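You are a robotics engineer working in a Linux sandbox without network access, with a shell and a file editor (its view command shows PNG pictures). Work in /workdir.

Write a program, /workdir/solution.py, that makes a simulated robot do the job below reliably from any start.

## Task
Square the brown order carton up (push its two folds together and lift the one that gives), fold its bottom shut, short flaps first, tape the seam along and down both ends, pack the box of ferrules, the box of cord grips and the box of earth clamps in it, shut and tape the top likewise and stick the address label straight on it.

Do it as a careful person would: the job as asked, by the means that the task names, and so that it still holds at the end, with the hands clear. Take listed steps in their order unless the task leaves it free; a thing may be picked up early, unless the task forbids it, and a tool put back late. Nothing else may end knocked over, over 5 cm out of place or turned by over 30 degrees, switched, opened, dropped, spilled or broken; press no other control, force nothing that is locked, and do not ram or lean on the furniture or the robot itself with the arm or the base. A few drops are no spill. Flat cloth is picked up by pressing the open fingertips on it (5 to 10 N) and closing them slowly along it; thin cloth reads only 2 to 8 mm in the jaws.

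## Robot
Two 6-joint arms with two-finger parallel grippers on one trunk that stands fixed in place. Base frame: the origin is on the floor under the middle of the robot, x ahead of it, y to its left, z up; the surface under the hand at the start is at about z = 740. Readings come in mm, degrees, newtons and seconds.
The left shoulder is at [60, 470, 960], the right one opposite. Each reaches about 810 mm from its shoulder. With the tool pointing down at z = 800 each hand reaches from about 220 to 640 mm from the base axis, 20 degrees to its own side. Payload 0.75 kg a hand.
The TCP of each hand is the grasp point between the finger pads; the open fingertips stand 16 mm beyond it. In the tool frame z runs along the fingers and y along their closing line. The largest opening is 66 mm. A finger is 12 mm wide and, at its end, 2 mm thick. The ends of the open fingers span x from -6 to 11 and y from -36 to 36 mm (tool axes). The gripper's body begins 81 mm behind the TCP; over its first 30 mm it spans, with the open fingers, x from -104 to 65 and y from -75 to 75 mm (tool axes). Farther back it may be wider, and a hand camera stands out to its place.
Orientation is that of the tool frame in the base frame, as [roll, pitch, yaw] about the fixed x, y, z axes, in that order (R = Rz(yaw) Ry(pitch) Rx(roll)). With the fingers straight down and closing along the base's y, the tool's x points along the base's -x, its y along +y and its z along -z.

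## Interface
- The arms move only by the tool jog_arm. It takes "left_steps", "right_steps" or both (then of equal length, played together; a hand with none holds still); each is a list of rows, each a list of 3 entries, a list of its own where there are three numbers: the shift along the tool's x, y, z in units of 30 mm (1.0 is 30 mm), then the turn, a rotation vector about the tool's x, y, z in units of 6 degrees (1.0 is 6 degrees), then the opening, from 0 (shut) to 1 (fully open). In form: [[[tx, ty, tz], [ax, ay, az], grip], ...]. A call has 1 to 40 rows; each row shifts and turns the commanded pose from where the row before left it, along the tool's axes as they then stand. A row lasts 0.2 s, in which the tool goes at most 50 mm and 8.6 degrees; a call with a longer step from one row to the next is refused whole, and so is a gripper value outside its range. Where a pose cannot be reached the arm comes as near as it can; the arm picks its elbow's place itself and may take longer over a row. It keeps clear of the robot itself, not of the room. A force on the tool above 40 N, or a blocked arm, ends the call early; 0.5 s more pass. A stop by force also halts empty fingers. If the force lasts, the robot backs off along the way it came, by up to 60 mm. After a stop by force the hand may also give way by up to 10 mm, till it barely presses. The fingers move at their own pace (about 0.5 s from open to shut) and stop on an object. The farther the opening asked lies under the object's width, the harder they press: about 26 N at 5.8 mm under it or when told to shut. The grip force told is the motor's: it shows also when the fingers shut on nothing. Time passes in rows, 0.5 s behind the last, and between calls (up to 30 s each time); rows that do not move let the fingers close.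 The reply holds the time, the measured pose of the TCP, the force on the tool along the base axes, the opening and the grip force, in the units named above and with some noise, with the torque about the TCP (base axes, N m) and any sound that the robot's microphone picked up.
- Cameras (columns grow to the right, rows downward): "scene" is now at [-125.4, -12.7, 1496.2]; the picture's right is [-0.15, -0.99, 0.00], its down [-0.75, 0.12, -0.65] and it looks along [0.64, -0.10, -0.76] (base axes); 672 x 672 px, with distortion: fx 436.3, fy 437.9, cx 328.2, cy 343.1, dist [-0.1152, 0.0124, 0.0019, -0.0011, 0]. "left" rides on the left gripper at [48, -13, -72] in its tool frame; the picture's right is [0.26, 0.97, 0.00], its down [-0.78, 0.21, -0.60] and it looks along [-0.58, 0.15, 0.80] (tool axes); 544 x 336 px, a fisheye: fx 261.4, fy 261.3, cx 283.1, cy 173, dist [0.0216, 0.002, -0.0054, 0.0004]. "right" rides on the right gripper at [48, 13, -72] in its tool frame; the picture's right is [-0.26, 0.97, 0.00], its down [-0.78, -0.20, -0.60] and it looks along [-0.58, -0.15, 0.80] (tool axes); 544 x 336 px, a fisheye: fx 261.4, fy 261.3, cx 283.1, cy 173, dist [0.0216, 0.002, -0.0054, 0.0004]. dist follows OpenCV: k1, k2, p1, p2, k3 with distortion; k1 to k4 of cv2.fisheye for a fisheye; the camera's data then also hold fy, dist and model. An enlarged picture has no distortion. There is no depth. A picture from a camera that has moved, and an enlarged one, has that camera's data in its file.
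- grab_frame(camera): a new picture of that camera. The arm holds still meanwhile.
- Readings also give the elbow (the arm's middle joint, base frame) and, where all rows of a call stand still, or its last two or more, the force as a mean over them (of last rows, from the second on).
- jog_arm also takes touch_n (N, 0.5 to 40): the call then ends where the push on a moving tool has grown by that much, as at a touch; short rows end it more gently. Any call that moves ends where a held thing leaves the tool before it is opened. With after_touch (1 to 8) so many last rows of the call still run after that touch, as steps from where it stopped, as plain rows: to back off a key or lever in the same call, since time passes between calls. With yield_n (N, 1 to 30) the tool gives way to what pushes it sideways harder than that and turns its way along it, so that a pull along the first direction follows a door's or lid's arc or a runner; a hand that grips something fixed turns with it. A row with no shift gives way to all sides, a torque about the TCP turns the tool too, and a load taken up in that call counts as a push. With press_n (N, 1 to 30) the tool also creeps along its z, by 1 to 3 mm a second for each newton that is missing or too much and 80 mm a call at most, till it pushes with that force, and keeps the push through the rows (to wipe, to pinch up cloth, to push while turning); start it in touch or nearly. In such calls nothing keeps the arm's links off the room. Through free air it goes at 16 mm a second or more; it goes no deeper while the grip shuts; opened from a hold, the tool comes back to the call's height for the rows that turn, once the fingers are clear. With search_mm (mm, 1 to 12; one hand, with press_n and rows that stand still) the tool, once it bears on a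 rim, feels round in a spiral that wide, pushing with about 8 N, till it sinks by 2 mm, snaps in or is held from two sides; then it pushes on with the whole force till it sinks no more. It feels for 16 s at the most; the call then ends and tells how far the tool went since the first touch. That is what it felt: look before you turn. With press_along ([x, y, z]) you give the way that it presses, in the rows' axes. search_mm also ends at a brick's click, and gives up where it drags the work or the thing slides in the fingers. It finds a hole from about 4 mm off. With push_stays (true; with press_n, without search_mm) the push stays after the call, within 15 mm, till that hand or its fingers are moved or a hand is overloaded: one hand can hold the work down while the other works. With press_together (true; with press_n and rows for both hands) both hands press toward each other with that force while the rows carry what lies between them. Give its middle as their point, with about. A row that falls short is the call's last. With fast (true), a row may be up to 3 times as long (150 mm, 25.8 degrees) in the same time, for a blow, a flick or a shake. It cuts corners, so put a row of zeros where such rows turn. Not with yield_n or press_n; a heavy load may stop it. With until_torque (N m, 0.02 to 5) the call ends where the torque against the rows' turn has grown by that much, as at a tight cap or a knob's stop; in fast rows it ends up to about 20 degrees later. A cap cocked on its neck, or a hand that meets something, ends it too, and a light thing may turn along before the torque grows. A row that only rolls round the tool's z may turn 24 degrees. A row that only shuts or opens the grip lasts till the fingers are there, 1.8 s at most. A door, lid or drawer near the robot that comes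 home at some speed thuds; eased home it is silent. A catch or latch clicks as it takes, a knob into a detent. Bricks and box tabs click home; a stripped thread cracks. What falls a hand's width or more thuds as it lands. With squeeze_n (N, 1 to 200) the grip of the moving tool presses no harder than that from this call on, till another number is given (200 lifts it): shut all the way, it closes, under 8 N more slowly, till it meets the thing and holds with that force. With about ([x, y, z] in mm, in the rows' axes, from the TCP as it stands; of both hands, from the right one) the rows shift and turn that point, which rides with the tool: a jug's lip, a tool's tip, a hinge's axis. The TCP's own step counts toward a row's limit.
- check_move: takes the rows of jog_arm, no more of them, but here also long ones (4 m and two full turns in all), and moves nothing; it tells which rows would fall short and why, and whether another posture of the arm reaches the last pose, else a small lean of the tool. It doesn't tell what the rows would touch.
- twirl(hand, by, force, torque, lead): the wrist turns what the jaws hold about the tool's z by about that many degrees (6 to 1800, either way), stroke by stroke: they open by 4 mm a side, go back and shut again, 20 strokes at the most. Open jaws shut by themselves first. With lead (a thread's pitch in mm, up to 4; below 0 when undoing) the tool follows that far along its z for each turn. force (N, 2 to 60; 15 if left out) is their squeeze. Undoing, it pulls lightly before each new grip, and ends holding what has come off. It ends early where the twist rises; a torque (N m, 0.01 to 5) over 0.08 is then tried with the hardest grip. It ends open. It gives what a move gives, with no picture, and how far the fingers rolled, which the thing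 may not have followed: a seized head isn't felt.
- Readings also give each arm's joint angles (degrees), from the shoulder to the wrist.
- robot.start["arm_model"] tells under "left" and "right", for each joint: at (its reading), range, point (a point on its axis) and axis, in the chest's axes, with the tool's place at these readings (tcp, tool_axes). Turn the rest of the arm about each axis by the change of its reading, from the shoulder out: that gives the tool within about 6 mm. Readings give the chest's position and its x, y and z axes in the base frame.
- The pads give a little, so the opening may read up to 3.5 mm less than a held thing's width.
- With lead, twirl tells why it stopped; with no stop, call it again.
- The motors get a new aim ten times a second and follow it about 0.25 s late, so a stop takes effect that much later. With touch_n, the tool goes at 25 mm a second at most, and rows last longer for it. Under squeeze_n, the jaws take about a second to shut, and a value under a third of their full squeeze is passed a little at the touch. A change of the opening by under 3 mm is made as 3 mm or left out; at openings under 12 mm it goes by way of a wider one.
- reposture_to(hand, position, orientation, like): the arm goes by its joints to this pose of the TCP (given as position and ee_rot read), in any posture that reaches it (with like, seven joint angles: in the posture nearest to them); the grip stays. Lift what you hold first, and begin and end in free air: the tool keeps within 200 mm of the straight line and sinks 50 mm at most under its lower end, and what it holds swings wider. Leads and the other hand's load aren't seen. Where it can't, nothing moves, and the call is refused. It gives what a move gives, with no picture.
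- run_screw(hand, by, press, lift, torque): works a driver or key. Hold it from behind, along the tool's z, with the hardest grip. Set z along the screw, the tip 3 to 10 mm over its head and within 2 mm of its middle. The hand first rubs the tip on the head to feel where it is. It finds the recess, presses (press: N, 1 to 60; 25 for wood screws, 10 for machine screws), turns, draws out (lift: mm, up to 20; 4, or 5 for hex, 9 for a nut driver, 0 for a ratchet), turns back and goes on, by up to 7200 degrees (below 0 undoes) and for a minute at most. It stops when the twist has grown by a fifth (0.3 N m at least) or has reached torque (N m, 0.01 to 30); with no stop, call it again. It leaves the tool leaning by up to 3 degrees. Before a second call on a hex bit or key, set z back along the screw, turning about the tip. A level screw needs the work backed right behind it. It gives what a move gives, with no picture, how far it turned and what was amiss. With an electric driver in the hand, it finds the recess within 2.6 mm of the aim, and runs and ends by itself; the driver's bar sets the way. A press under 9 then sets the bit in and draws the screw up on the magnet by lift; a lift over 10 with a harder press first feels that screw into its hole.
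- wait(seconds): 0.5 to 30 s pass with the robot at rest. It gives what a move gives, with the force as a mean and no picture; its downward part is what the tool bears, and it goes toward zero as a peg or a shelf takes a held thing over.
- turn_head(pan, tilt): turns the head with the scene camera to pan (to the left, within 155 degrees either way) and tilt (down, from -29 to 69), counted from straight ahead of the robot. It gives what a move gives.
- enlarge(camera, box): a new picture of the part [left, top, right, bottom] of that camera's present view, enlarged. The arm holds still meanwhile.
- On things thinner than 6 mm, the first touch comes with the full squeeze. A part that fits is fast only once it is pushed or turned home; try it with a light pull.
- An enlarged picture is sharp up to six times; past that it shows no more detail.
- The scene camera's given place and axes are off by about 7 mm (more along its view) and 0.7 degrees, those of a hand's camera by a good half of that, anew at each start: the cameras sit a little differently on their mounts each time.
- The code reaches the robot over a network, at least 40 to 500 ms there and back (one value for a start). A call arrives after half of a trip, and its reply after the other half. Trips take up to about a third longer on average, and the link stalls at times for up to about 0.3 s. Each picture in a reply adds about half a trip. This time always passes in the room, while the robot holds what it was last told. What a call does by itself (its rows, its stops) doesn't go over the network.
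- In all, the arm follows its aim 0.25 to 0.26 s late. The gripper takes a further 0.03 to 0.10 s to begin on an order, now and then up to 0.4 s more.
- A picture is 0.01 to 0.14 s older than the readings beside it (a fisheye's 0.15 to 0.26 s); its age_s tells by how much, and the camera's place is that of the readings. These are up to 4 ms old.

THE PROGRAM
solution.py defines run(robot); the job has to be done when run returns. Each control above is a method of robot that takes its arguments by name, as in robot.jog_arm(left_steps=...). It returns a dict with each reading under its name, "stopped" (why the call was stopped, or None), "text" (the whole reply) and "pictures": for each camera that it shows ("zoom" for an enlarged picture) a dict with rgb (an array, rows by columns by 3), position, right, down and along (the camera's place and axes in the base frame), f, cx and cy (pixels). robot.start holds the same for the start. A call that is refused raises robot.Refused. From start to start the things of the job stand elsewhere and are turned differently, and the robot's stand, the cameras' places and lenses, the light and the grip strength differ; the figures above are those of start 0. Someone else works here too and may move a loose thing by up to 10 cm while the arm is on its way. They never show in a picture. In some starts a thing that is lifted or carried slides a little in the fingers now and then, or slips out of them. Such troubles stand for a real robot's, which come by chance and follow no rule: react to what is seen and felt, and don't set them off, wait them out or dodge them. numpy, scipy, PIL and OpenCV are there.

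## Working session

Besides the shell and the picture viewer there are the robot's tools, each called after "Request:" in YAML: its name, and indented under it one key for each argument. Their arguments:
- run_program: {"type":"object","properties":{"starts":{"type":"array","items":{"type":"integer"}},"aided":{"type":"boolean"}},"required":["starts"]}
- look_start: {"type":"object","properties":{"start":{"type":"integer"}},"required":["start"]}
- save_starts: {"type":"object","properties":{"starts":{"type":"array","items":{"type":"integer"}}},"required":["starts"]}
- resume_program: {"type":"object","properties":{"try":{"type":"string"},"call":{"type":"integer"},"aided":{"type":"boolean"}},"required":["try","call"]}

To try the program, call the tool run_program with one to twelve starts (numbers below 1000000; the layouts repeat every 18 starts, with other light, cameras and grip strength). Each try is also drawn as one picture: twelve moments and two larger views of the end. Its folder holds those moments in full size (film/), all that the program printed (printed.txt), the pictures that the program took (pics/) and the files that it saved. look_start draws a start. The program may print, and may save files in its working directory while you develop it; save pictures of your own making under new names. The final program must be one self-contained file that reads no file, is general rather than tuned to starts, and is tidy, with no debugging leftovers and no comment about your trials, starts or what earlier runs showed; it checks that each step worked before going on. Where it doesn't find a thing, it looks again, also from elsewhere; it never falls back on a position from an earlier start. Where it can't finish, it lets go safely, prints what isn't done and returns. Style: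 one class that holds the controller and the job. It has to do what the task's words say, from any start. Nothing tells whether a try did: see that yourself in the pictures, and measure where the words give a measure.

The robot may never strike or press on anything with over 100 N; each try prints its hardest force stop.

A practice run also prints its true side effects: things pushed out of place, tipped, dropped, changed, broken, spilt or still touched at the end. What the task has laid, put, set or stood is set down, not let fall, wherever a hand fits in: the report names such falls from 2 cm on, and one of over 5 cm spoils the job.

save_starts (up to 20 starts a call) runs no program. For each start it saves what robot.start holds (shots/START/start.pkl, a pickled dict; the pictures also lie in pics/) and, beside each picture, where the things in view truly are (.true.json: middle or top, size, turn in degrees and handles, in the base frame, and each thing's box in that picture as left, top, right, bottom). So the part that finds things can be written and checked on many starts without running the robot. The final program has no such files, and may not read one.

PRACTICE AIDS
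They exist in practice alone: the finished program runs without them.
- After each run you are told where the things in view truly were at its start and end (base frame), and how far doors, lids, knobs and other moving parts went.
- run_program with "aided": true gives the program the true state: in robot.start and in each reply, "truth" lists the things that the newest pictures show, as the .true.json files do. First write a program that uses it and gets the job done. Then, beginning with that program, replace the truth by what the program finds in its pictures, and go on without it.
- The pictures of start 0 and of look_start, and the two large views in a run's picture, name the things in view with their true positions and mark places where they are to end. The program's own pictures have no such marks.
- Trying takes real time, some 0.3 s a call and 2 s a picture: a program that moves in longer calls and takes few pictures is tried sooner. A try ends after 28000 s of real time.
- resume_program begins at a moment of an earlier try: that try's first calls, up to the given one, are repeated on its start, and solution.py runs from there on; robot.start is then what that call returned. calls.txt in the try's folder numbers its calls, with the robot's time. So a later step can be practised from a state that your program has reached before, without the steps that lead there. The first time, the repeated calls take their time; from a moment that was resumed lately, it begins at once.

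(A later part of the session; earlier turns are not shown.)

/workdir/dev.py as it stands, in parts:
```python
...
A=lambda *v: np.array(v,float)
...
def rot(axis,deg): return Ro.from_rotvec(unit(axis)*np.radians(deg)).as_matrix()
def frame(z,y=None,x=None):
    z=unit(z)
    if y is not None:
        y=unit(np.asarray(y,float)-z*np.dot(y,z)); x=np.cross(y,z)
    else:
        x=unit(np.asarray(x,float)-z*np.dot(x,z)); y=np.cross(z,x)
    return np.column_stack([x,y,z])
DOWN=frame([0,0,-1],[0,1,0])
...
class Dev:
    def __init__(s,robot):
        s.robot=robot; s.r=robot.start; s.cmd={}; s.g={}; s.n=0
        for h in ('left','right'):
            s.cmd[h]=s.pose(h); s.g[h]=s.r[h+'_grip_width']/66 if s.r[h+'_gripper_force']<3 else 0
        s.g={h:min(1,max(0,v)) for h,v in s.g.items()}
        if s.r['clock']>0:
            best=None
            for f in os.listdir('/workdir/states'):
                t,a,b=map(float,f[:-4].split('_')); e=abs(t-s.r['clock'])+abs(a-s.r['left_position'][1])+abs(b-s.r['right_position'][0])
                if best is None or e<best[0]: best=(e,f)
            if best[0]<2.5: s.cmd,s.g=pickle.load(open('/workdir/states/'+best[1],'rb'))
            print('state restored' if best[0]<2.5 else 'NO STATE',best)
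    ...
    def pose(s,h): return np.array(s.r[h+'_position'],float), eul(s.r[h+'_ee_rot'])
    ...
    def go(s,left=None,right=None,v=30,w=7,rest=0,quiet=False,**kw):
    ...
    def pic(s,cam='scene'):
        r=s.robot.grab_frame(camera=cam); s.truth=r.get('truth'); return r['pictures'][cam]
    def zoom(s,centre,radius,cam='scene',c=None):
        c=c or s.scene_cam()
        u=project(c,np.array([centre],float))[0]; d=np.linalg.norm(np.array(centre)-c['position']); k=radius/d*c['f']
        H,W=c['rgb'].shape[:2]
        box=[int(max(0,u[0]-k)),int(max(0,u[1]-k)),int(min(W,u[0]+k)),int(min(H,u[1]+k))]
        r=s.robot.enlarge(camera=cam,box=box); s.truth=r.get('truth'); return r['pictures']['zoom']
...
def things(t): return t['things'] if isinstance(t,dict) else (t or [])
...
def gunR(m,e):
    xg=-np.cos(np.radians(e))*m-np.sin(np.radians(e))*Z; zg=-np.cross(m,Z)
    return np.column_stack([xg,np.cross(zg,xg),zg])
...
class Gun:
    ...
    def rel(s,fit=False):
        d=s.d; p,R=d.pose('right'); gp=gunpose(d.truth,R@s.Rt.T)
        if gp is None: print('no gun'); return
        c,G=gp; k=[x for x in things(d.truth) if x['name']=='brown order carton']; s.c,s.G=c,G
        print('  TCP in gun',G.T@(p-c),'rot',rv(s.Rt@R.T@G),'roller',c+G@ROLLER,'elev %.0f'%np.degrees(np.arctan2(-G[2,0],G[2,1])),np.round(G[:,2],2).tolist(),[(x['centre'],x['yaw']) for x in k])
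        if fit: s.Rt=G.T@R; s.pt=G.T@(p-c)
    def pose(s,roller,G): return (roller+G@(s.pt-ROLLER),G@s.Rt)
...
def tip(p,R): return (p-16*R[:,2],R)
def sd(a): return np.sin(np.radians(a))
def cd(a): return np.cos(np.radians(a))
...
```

Request:
resume_program:
  try: "052_start3"
  call: 142
  aided: true

```text
start 3: the program ran to its end; ended at 316 s after 31 calls; force stops 0; side effects: none; picture: runs/054_start3/film.png
truly, at the start (base frame, mm): brown order carton middle [385.0, -100.0, 742.0], turned -75.0 degrees; box of ferrules middle [299.0, 115.0, 765.0], turned -87.0 degrees; brown order carton inside top [337.0, -113.0, 813.0], turned -75.0 degrees; box of cord grips middle [391.0, 115.0, 766.0], turned -94.0 degrees; box of earth clamps middle [483.0, 115.0, 764.0], turned -88.0 degrees; address label middle [470.0, 266.0, 815.0], turned -87.0 degrees; order tray middle [391.0, 115.0, 745.0], turned -90.0 degrees; brown order carton left bottom flap middle [293.0, -93.0, 748.0], turned to 0.0 degrees (shut 90.0, open 0.0); brown order carton front bottom flap middle [297.0, -124.0, 742.0], turned to 0.0 degrees (shut 90.0, open 0.0); brown order carton left wall middle [377.0, -71.0, 748.0], turned to 2.0 degrees (shut 90.0, open 0.0); label feeder middle [503.0, 268.0, 777.0], turned -87.0 degrees; brown order carton left top flap middle [462.0, -48.0, 748.0], turned to 0.0 degrees (shut 90.0, open 0.0); brown order carton back bottom flap middle [333.0, -259.0, 751.0], turned to 0.0 degrees (shut 90.0, open 0.0); brown order carton front top flap middle [473.0, -76.0, 742.0], turned to 0.0 degrees (shut 90.0, open 0.0); brown order carton back wall middle [421.0, -235.0, 751.0], turned to 178.0 degrees (shut 90.0, open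 0.0); brown order carton back top flap middle [510.0, -211.0, 751.0], turned to 0.0 degrees (shut 90.0, open 0.0)
truly, at the end (base frame, mm): brown order carton middle [409.0, -90.0, 866.0], turned 165.0 degrees; box of ferrules middle [299.0, 115.0, 765.0], turned -87.0 degrees; brown order carton inside top [390.0, -159.0, 916.0], turned 165.0 degrees; box of cord grips middle [391.0, 115.0, 766.0], turned -94.0 degrees; box of earth clamps middle [483.0, 115.0, 764.0], turned -88.0 degrees; address label middle [470.0, 266.0, 815.0], turned -87.0 degrees; brown order carton back bottom flap middle [367.0, -219.0, 957.0], turned to 12.0 degrees (shut 90.0, open 0.0); brown order carton front bottom flap middle [407.0, -97.0, 957.0], turned to 12.6 degrees (shut 90.0, open 0.0); brown order carton left bottom flap middle [452.0, -174.0, 919.0], turned to 88.0 degrees (shut 90.0, open 0.0); brown order carton right bottom flap middle [323.0, -142.0, 918.0], turned to 89.9 degrees (shut 90.0, open 0.0); brown order carton back wall middle [365.0, -227.0, 866.0], turned to 92.8 degrees (shut 90.0, open 0.0); brown order carton left wall middle [486.0, -184.0, 866.0], turned to 87.2 degrees (shut 90.0, open 0.0); brown order carton right wall middle [289.0, -132.0, 866.0], turned to 87.2 degrees (shut 90.0, open 0.0); brown order carton back top flap middle [366.0, -226.0, 775.0], turned to 1.3 degrees (shut 90.0, open 0.0); brown order carton front top flap middle [409.0, -90.0, 775.0], turned to 0.5 degrees (shut 90.0, open 0.0); brown order carton left top flap middle [486.0, -184.0, 779.0], turned to 0.0 degrees (shut 90.0, open 0.0)
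truly, parts that move: brown order carton left bottom flap turns from 90 (shut) to 0 (open) degrees: 0 at the start, 0 to 91.5 on the way, 88 at the end; brown order carton front bottom flap turns from 90 (shut) to 0 (open) degrees: 0 at the start, 0 to 37.8 on the way, 12.6 at the end; brown order carton left wall turns from 90 (shut) to 0 (open) degrees: 2 at the start, 2 to 87.5 on the way, 87.2 at the end; brown order carton left top flap turns from 90 (shut) to 0 (open) degrees: 0 at the start, 0 to 0 on the way, 0 at the end; brown order carton back bottom flap turns from 90 (shut) to 0 (open) degrees: 0 at the start, 0 to 34.4 on the way, 12 at the end; brown order carton front top flap turns from 90 (shut) to 0 (open) degrees: 0 at the start, -0.9 to 1.8 on the way, 0.5 at the end; brown order carton back wall turns from 90 (shut) to 0 (open) degrees: 178 at the start, 92.5 to 178 on the way, 92.8 at the end; brown order carton back top flap turns from 90 (shut) to 0 (open) degrees: 0 at the start, -1.4 to 1.9 on the way, 1.3 at the end
  1.3] F [-11.3  -8.1  -5.3] w 66.0   C theta 87.2 ([408.0, -79.0, 866.0], 173.0, 90) {'left B': 91.5, 'back B': 1.2, 'right B': 90.3}
t271 r err [ 1.5 -1.1 -2.4] F [6.2 6.3 1.8] w 0.0   C theta 87.2 ([408.0, -79.0, 866.0], 173.0, 90) {'back B': 1.2, 'left B': 91.5, 'right B': 90.3}
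t274 r err [ 0.3 -3.7  8.4] F [-6.7 -6.1  6.6] w 0.0   C theta 87.3 ([409.0, -76.0, 866.0], 173.0, 90) {'back B': 9.0, 'left B': 88.3, 'right B': 90.3, 'back T': -1.1}
t278 r err [ 1.7 -4.   8. ] F [-4.5 -4.8  6.5] w 0.0   C theta 87.4 ([409.0, -75.0, 866.0], 173.0, 90) {'back B': 34.4, 'left B': 88.2, 'right B': 90.3, 'back T': -1.4}
t281 r err [ 0.5  0.  -3.9] F [ 6.1  5.9 -0.5] w 0.0   C theta 87.5 ([420.0, -33.0, 866.0], 170.0, 90) {'back B': 17.4, 'left B': 88.0, 'right B': 90.1, 'back T': -1.2}
t285 r err [-0.7  0.1 -9.2] F [ 1.4  1.4 -3.1] w 0.0   C theta 87.4 ([420.0, -33.0, 866.0], 170.0, 90) {'back B': 17.3, 'left B': 88.0, 'right B': 90.1, 'back T': -1.2}
t290 r err [ 2.3 -1.9  6.2] F [1.5 0.5 3.6] w 0.0   C theta 87.4 ([420.0, -33.0, 866.0], 170.0, 90) {'left B': 88.0, 'right B': 90.1, 'back B': 17.3, 'front T': 1.8}
t293 r err [ 3.1  2.9 17.2] F [ 7.   7.1 13.8] w 0.0   C theta 87.5 ([419.0, -36.0, 866.0], 170.0, 90) {'front B': 9.1, 'left B': 88.0, 'right B': 90.1, 'back B': 17.3}
t296 r err [ 2.9  0.9 17.6] F [ 3.1  0.8 11.4] w 0.0   C theta 87.5 ([420.0, -33.0, 866.0], 170.0, 90) {'front B': 37.8, 'left B': 88.2, 'back B': 17.2, 'right B': 90.1, 'front T': 1.8}
t300 r err [-0.  -1.2  2.7] F [-6.4 -8.2 -1.9] w 0.0   C theta 87.5 ([411.0, -88.0, 866.0], 164.0, 90) {'front B': 18.0, 'left B': 88.2, 'right B': 90.0, 'back B': 17.1}
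   ! right hand out of reach, approached as far as the arm can: row 12 (row 12: the arm is stretched; short by 10.0 mm and 0.0 degrees)
t303 r err [0. 0. 0.] F [-4.7 -6.1 -2.1] w 0.0   C theta 87.5 ([411.0, -88.0, 866.0], 164.0, 90) {'front B': 18.0, 'left B': 88.2, 'right B': 90.0, 'back B': 17.1}
t310 r err [0.  2.5 6.5] F [2.5 1.6 3.1] w 65.1   C theta 87.2 ([409.0, -90.0, 866.0], 165.0, 90) {'left B': 88.0, 'front B': 8.2, 'back B': 8.6, 'right B': 89.9, 'back T': 1.3}
t312 r err [-0.8  1.7  2.2] F [1.9 2.7 2.4] w 32.7   C theta 87.2 ([409.0, -90.0, 866.0], 165.0, 90) {'left B': 88.0, 'front B': 12.6, 'back B': 12.0, 'right B': 89.9, 'back T': 1.3}
t316 r err [ -1.7   1.6 -11.8] F [ 0.6  1.1 -3.7] w 32.7   C theta 87.2 ([409.0, -90.0, 866.0], 165.0, 90) {'back B': 12.0, 'front B': 12.6, 'left B': 88.0, 'right B': 89.9, 'back T': 1.3}
```

```bash
cd /workdir; cat > solution.py <<'E'
import sys; sys.path.insert(0,'/workdir')
from dev import *
def run(robot):
    d=Dev(robot); look=d.stand
    for s in (1,-1):
        C,a,b=look(923)
        i=s*b; ax=np.cross(Z,i); H=C-72*i-25*a
        R0=frame(-Z,x=-a)
        def at(x,z,lean): return tip(H+x*i+z*Z,rot(ax,lean)@R0)
        def edge(ph,dz):
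            lean=np.interp(ph,(10,45),(21,35)); e=67-lean; sl=np.interp(ph,(0,55),(16,34))
            return at(70*sd(ph)-sl*cd(e)-3,70*cd(ph)-sl*sd(e)+3+dz,lean)
        d.goq(right=edge(0,30)+(0,),quiet=True)
        d.go(right=edge(0,-10),v=6,rest=1,quiet=True); look()
        d.go(right=[edge(ph,-14) for ph in (5,10,15,20,25,30)],v=4,rest=1,quiet=True); look()
        d.go(right=[edge(ph,-14) for ph in (35,40,45,50,55)],v=4,rest=1,quiet=True); look()
        d.go(right=[at(27,0,24),at(30,-6,12)],v=4,rest=1,quiet=True); look()
        d.go(right=[at(38,-12,5)],v=4,rest=1,quiet=True); look()
        d.go(right=[at(36,30,5),at(30,80,10)],v=10,rest=2,quiet=True)
    C,a,b=look(923); C=C-25*a
    d.go(right=tip(C+80*Z,R0)+(1,),rest=2,quiet=True)
    d.go(right=tip(C-12*Z,R0)+(1,),v=8,rest=2,quiet=True); look()
    d.go(right=tip(C-12*Z,R0)+(.5,),v=8,rest=2,quiet=True); look()
    d.go(right=tip(C+80*Z,R0)+(.5,),v=12,rest=2,quiet=True); look()
E
```

```text
(no output)
```

Request:
resume_program:
  try: "052_start3"
  call: 142
  aided: true

```text
start 3: the program ran to its end; ended at 319 s after 35 calls; force stops 0; side effects: none; picture: runs/055_start3/film.png
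truly, at the start (base frame, mm): brown order carton middle [385.0, -100.0, 742.0], turned -75.0 degrees; box of ferrules middle [299.0, 115.0, 765.0], turned -87.0 degrees; brown order carton inside top [337.0, -113.0, 813.0], turned -75.0 degrees; box of cord grips middle [391.0, 115.0, 766.0], turned -94.0 degrees; box of earth clamps middle [483.0, 115.0, 764.0], turned -88.0 degrees; address label middle [470.0, 266.0, 815.0], turned -87.0 degrees; order tray middle [391.0, 115.0, 745.0], turned -90.0 degrees; brown order carton left bottom flap middle [293.0, -93.0, 748.0], turned to 0.0 degrees (shut 90.0, open 0.0); brown order carton front bottom flap middle [297.0, -124.0, 742.0], turned to 0.0 degrees (shut 90.0, open 0.0); brown order carton left wall middle [377.0, -71.0, 748.0], turned to 2.0 degrees (shut 90.0, open 0.0); label feeder middle [503.0, 268.0, 777.0], turned -87.0 degrees; brown order carton left top flap middle [462.0, -48.0, 748.0], turned to 0.0 degrees (shut 90.0, open 0.0); brown order carton back bottom flap middle [333.0, -259.0, 751.0], turned to 0.0 degrees (shut 90.0, open 0.0); brown order carton front top flap middle [473.0, -76.0, 742.0], turned to 0.0 degrees (shut 90.0, open 0.0); brown order carton back wall middle [421.0, -235.0, 751.0], turned to 178.0 degrees (shut 90.0, open 0.0); brown order carton back top flap middle [510.0, -211.0, 751.0], turned to 0.0 degrees (shut 90.0, open 0.0)
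truly, at the end (base frame, mm): brown order carton middle [404.0, -73.0, 866.0], turned 173.0 degrees; box of ferrules middle [299.0, 115.0, 765.0], turned -87.0 degrees; brown order carton inside top [395.0, -144.0, 916.0], turned 173.0 degrees; box of cord grips middle [391.0, 115.0, 766.0], turned -94.0 degrees; box of earth clamps middle [483.0, 115.0, 764.0], turned -88.0 degrees; address label middle [470.0, 266.0, 815.0], turned -87.0 degrees; brown order carton back bottom flap middle [384.0, -187.0, 945.0], turned to 50.1 degrees (shut 90.0, open 0.0); brown order carton front bottom flap middle [401.0, -100.0, 945.0], turned to 50.4 degrees (shut 90.0, open 0.0); brown order carton right bottom flap middle [326.0, -137.0, 918.0], turned to 90.0 degrees (shut 90.0, open 0.0); brown order carton left bottom flap middle [458.0, -150.0, 919.0], turned to 88.6 degrees (shut 90.0, open 0.0); brown order carton back wall middle [380.0, -214.0, 866.0], turned to 92.8 degrees (shut 90.0, open 0.0); brown order carton right wall middle [291.0, -131.0, 866.0], turned to 87.2 degrees (shut 90.0, open 0.0); brown order carton left wall middle [493.0, -156.0, 866.0], turned to 87.2 degrees (shut 90.0, open 0.0); brown order carton back top flap middle [380.0, -213.0, 775.0], turned to 1.7 degrees (shut 90.0, open 0.0); brown order carton right top flap middle [291.0, -131.0, 779.0], turned to -0.0 degrees (shut 90.0, open 0.0); brown order carton front top flap middle [404.0, -73.0, 775.0], turned to 0.3 degrees (shut 90.0, open 0.0)
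truly, parts that move: brown order carton left bottom flap turns from 90 (shut) to 0 (open) degrees: 0 at the start, 0 to 91.5 on the way, 88.6 at the end; brown order carton front bottom flap turns from 90 (shut) to 0 (open) degrees: 0 at the start, -1.5 to 90.3 on the way, 50.4 at the end; brown order carton left wall turns from 90 (shut) to 0 (open) degrees: 2 at the start, 2 to 87.5 on the way, 87.2 at the end; brown order carton left top flap turns from 90 (shut) to 0 (open) degrees: 0 at the start, 0 to 0 on the way, 0 at the end; brown order carton back bottom flap turns from 90 (shut) to 0 (open) degrees: 0 at the start, 0 to 90.3 on the way, 50.1 at the end; brown order carton front top flap turns from 90 (shut) to 0 (open) degrees: 0 at the start, -1.2 to 9 on the way, 0.3 at the end; brown order carton back wall turns from 90 (shut) to 0 (open) degrees: 178 at the start, 92.5 to 178 on the way, 92.8 at the end; brown order carton back top flap turns from 90 (shut) to 0 (open) degrees: 0 at the start, -6.6 to 5.7 on the way, 1.7 at the end
-76.0, 866.0], 173.0, 90) {'back B': 24.2, 'right B': 90.3, 'left B': 88.3, 'back T': -1.6}
t279 r err [ 0.9 -2.8  7.3] F [-5.  -6.1  4.9] w 0.0   C theta 87.2 ([408.0, -77.0, 866.0], 173.0, 90) {'back B': 52.4, 'right B': 90.3, 'left B': 88.3, 'front T': 2.4}
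t281 r err [1.8 0.4 8.7] F [ 2.9  4.7 12.5] w 0.0   C theta 87.3 ([409.0, -75.0, 866.0], 173.0, 90) {'back B': 81.5, 'right B': 90.3, 'left B': 88.7, 'front B': -1.5, 'back T': -2.0, 'front T': 4.1}
t283 r err [ 2.4 -0.7 11.1] F [ 0.6  0.2 14.9] w 0.0   C theta 87.5 ([409.0, -68.0, 866.0], 173.0, 90) {'back B': 90.3, 'right B': 90.3, 'left B': 90.0, 'front B': -1.5, 'back T': -6.6, 'front T': 9.0}
t287 r err [-0.5 -2.4 -3.3] F [-4.2 -3.3 -4.5] w 0.0   C theta 87.2 ([409.0, -70.0, 866.0], 173.0, 90) {'back B': 47.8, 'right B': 90.3, 'left B': 88.4, 'front B': -1.5, 'back T': -1.1}
t292 r err [ 1.6  0.5 12.1] F [ 4.3  5.4 11. ] w 0.0   C theta 87.2 ([409.0, -69.0, 866.0], 173.0, 90) {'front B': -1.5, 'right B': 90.3, 'back B': 47.8, 'left B': 88.4, 'front T': 1.7}
t296 r err [ 2.7  8.1 30. ] F [ 3.4  4.4 21. ] w 0.0   C theta 87.2 ([409.0, -71.0, 866.0], 173.0, 90) {'front B': 10.5, 'right B': 90.3, 'back B': 47.8, 'left B': 88.4}
t299 r err [ 1.8  2.3 13. ] F [2.2 2.7 8.1] w 0.0   C theta 87.2 ([411.0, -55.0, 866.0], 172.0, 90) {'front B': 59.9, 'right B': 90.2, 'back B': 47.5, 'left B': 88.8, 'front T': 2.5}
t301 r err [0.8 0.5 9. ] F [-3.8 -4.5  3.7] w 0.0   C theta 87.5 ([410.0, -58.0, 866.0], 172.0, 90) {'front B': 86.2, 'right B': 90.2, 'back B': 47.5, 'left B': 89.6, 'back T': 3.5}
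t304 r err [ 0.8  3.4 11.4] F [-3.9 -2.9  5.1] w 0.0   C theta 87.5 ([409.0, -63.0, 866.0], 172.0, 90) {'front B': 90.3, 'right B': 90.2, 'back B': 47.5, 'left B': 90.0, 'front T': -1.2, 'back T': 5.7}
t308 r err [ -1.4  -1.  -11.2] F [ 0.8  1.3 -4.1] w 0.0   C theta 87.2 ([404.0, -75.0, 866.0], 174.0, 90) {'front B': 49.1, 'back B': 47.5, 'right B': 90.1, 'left B': 89.0, 'back T': 2.0}
t313 r err [ 1.7  3.8 14.9] F [ 1.4  3.2 13.6] w 64.5   C theta 87.2 ([404.0, -73.0, 866.0], 174.0, 90) {'back B': 85.8, 'front B': 84.0, 'right B': 90.1, 'left B': 89.5}
t315 r err [ 2.   2.9 12.8] F [1.3 2.  8.9] w 34.5   C theta 87.4 ([405.0, -70.0, 866.0], 173.0, 90) {'back B': 89.1, 'front B': 88.6, 'right B': 90.0, 'left B': 89.6, 'front T': 1.7}
t319 r err [-0.9 -2.1 -9.5] F [ 0.5  1.2 -3.7] w 33.3   C theta 87.2 ([404.0, -73.0, 866.0], 173.0, 90) {'back B': 50.1, 'front B': 50.4, 'right B': 90.0, 'left B': 88.6, 'back T': 1.7}
```

```bash
cd /workdir
tail -2 runs/055_start3/calls.txt
cat > solution.py <<'E'
import sys; sys.path.insert(0,'/workdir')
from dev import *
def run(robot):
    d=Dev(robot); look=d.stand
    C,a,b=look(927)
    d.go(right=(A(300,-330,1080),DOWN,1),quiet=True)
    robot.turn_head(pan=-25,tilt=50); d.sc=d.pic()
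    g=next(x for x in things(d.truth) if 'gun' in x['name']); print(g)
    Rg=rot(Z,g['yaw']); o=A(*g['centre']); G=Gun(d)
    d.goq(right=(o+Rg@(G.pt+A(-30,0,110)),Rg@G.Rt,1),quiet=True)
    d.go(right=[(o+Rg@(G.pt+A(-25,0,40)),None),(o+Rg@(G.pt+A(0,0,-2)),None)],v=10,rest=3)
    d.go(right=(None,None,0),rest=4)
    d.go(right=(o+Rg@(G.pt+A(0,0,200)),None),v=10,rest=3)
    d.zoom(o+200*Z,260); G.rel()
    d.go(right=G.pose(A(480,-350,1010),gunR(-a,45)),v=15,w=4,rest=3)
    d.zoom(A(420,-250,1000),300); G.rel(True)
    P=C+40*a
    d.go(right=G.pose(P+85*Z,gunR(-a,45)),v=15,w=4,rest=3)
    d.zoom(A(380,-180,1000),260); G.rel(True)
    d.go(right=G.pose(P+75*Z,gunR(-a,45)),v=15,w=4,rest=3)
    d.zoom(A(380,-180,1000),260); G.rel(True)
E
```

```text
176 318.6 s jog_arm
177 318.9 s enlarge
```

Request:
resume_program:
  try: "055_start3"
  call: 176
  aided: true

```text
start 3: the program crashed; ended at 324 s after 5 calls; force stops 0; side effects: none; picture: runs/056_start3/film.png
truly, at the start (base frame, mm): brown order carton middle [385.0, -100.0, 742.0], turned -75.0 degrees; box of ferrules middle [299.0, 115.0, 765.0], turned -87.0 degrees; brown order carton inside top [337.0, -113.0, 813.0], turned -75.0 degrees; box of cord grips middle [391.0, 115.0, 766.0], turned -94.0 degrees; box of earth clamps middle [483.0, 115.0, 764.0], turned -88.0 degrees; address label middle [470.0, 266.0, 815.0], turned -87.0 degrees; order tray middle [391.0, 115.0, 745.0], turned -90.0 degrees; brown order carton left bottom flap middle [293.0, -93.0, 748.0], turned to 0.0 degrees (shut 90.0, open 0.0); brown order carton front bottom flap middle [297.0, -124.0, 742.0], turned to 0.0 degrees (shut 90.0, open 0.0); brown order carton left wall middle [377.0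, -71.0, 748.0], turned to 2.0 degrees (shut 90.0, open 0.0); label feeder middle [503.0, 268.0, 777.0], turned -87.0 degrees; brown order carton left top flap middle [462.0, -48.0, 748.0], turned to 0.0 degrees (shut 90.0, open 0.0); brown order carton back bottom flap middle [333.0, -259.0, 751.0], turned to 0.0 degrees (shut 90.0, open 0.0); brown order carton front top flap middle [473.0, -76.0, 742.0], turned to 0.0 degrees (shut 90.0, open 0.0); brown order carton back wall middle [421.0, -235.0, 751.0], turned to 178.0 degrees (shut 90.0, open 0.0); brown order carton back top flap middle [510.0, -211.0, 751.0], turned to 0.0 degrees (shut 90.0, open 0.0)
truly, at the end (base frame, mm): brown order carton middle [404.0, -73.0, 866.0], turned 173.0 degrees; box of ferrules middle [299.0, 115.0, 765.0], turned -87.0 degrees; brown order carton inside top [395.0, -144.0, 916.0], turned 173.0 degrees; box of cord grips middle [391.0, 115.0, 766.0], turned -94.0 degrees; box of earth clamps middle [483.0, 115.0, 764.0], turned -88.0 degrees; address label middle [470.0, 266.0, 815.0], turned -87.0 degrees; brown order carton back bottom flap middle [384.0, -187.0, 945.0], turned to 50.1 degrees (shut 90.0, open 0.0); brown order carton right bottom flap middle [326.0, -137.0, 918.0], turned to 90.0 degrees (shut 90.0, open 0.0); brown order carton back wall middle [380.0, -214.0, 866.0], turned to 92.8 degrees (shut 90.0, open 0.0); order tray middle [391.0, 115.0, 745.0], turned -90.0 degrees; brown order carton front bottom flap middle [401.0, -100.0, 945.0], turned to 50.4 degrees (shut 90.0, open 0.0); label feeder middle [503.0, 268.0, 777.0], turned -87.0 degrees; brown order carton left bottom flap middle [458.0, -150.0, 919.0], turned to 88.6 degrees (shut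 90.0, open 0.0); brown order carton right wall middle [291.0, -131.0, 866.0], turned to 87.2 degrees (shut 90.0, open 0.0); brown order carton back top flap middle [380.0, -213.0, 775.0], turned to 1.7 degrees (shut 90.0, open 0.0); brown order carton left wall middle [493.0, -156.0, 866.0], turned to 87.2 degrees (shut 90.0, open 0.0)
truly, parts that move: brown order carton left bottom flap turns from 90 (shut) to 0 (open) degrees: 0 at the start, 0 to 91.5 on the way, 88.6 at the end; brown order carton front bottom flap turns from 90 (shut) to 0 (open) degrees: 0 at the start, -1.5 to 90.3 on the way, 50.4 at the end; brown order carton left wall turns from 90 (shut) to 0 (open) degrees: 2 at the start, 2 to 87.5 on the way, 87.2 at the end; brown order carton left top flap turns from 90 (shut) to 0 (open) degrees: 0 at the start, 0 to 0 on the way, 0 at the end; brown order carton back bottom flap turns from 90 (shut) to 0 (open) degrees: 0 at the start, 0 to 90.3 on the way, 50.1 at the end; brown order carton front top flap turns from 90 (shut) to 0 (open) degrees: 0 at the start, -1.2 to 9 on the way, 0.3 at the end; brown order carton back wall turns from 90 (shut) to 0 (open) degrees: 178 at the start, 92.5 to 178 on the way, 92.8 at the end; brown order carton back top flap turns from 90 (shut) to 0 (open) degrees: 0 at the start, -6.6 to 5.7 on the way, 1.7 at the end
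state restored (0.39999999999997726, '318.6_200_371.pkl')
t319 r err [-1.  -2.  -9.5] F [ 0.7  1.6 -4.3] w 33.3   C theta 87.2 ([404.0, -73.0, 866.0], 173.0, 90) {'back B': 50.1, 'front B': 50.4, 'right B': 90.0, 'left B': 88.6, 'back T': 1.7}
Traceback (most recent call last):
  File "solution.py", line 8, in run
    g=next(x for x in things(d.truth) if 'gun' in x['name']); print(g)
StopIteration
```

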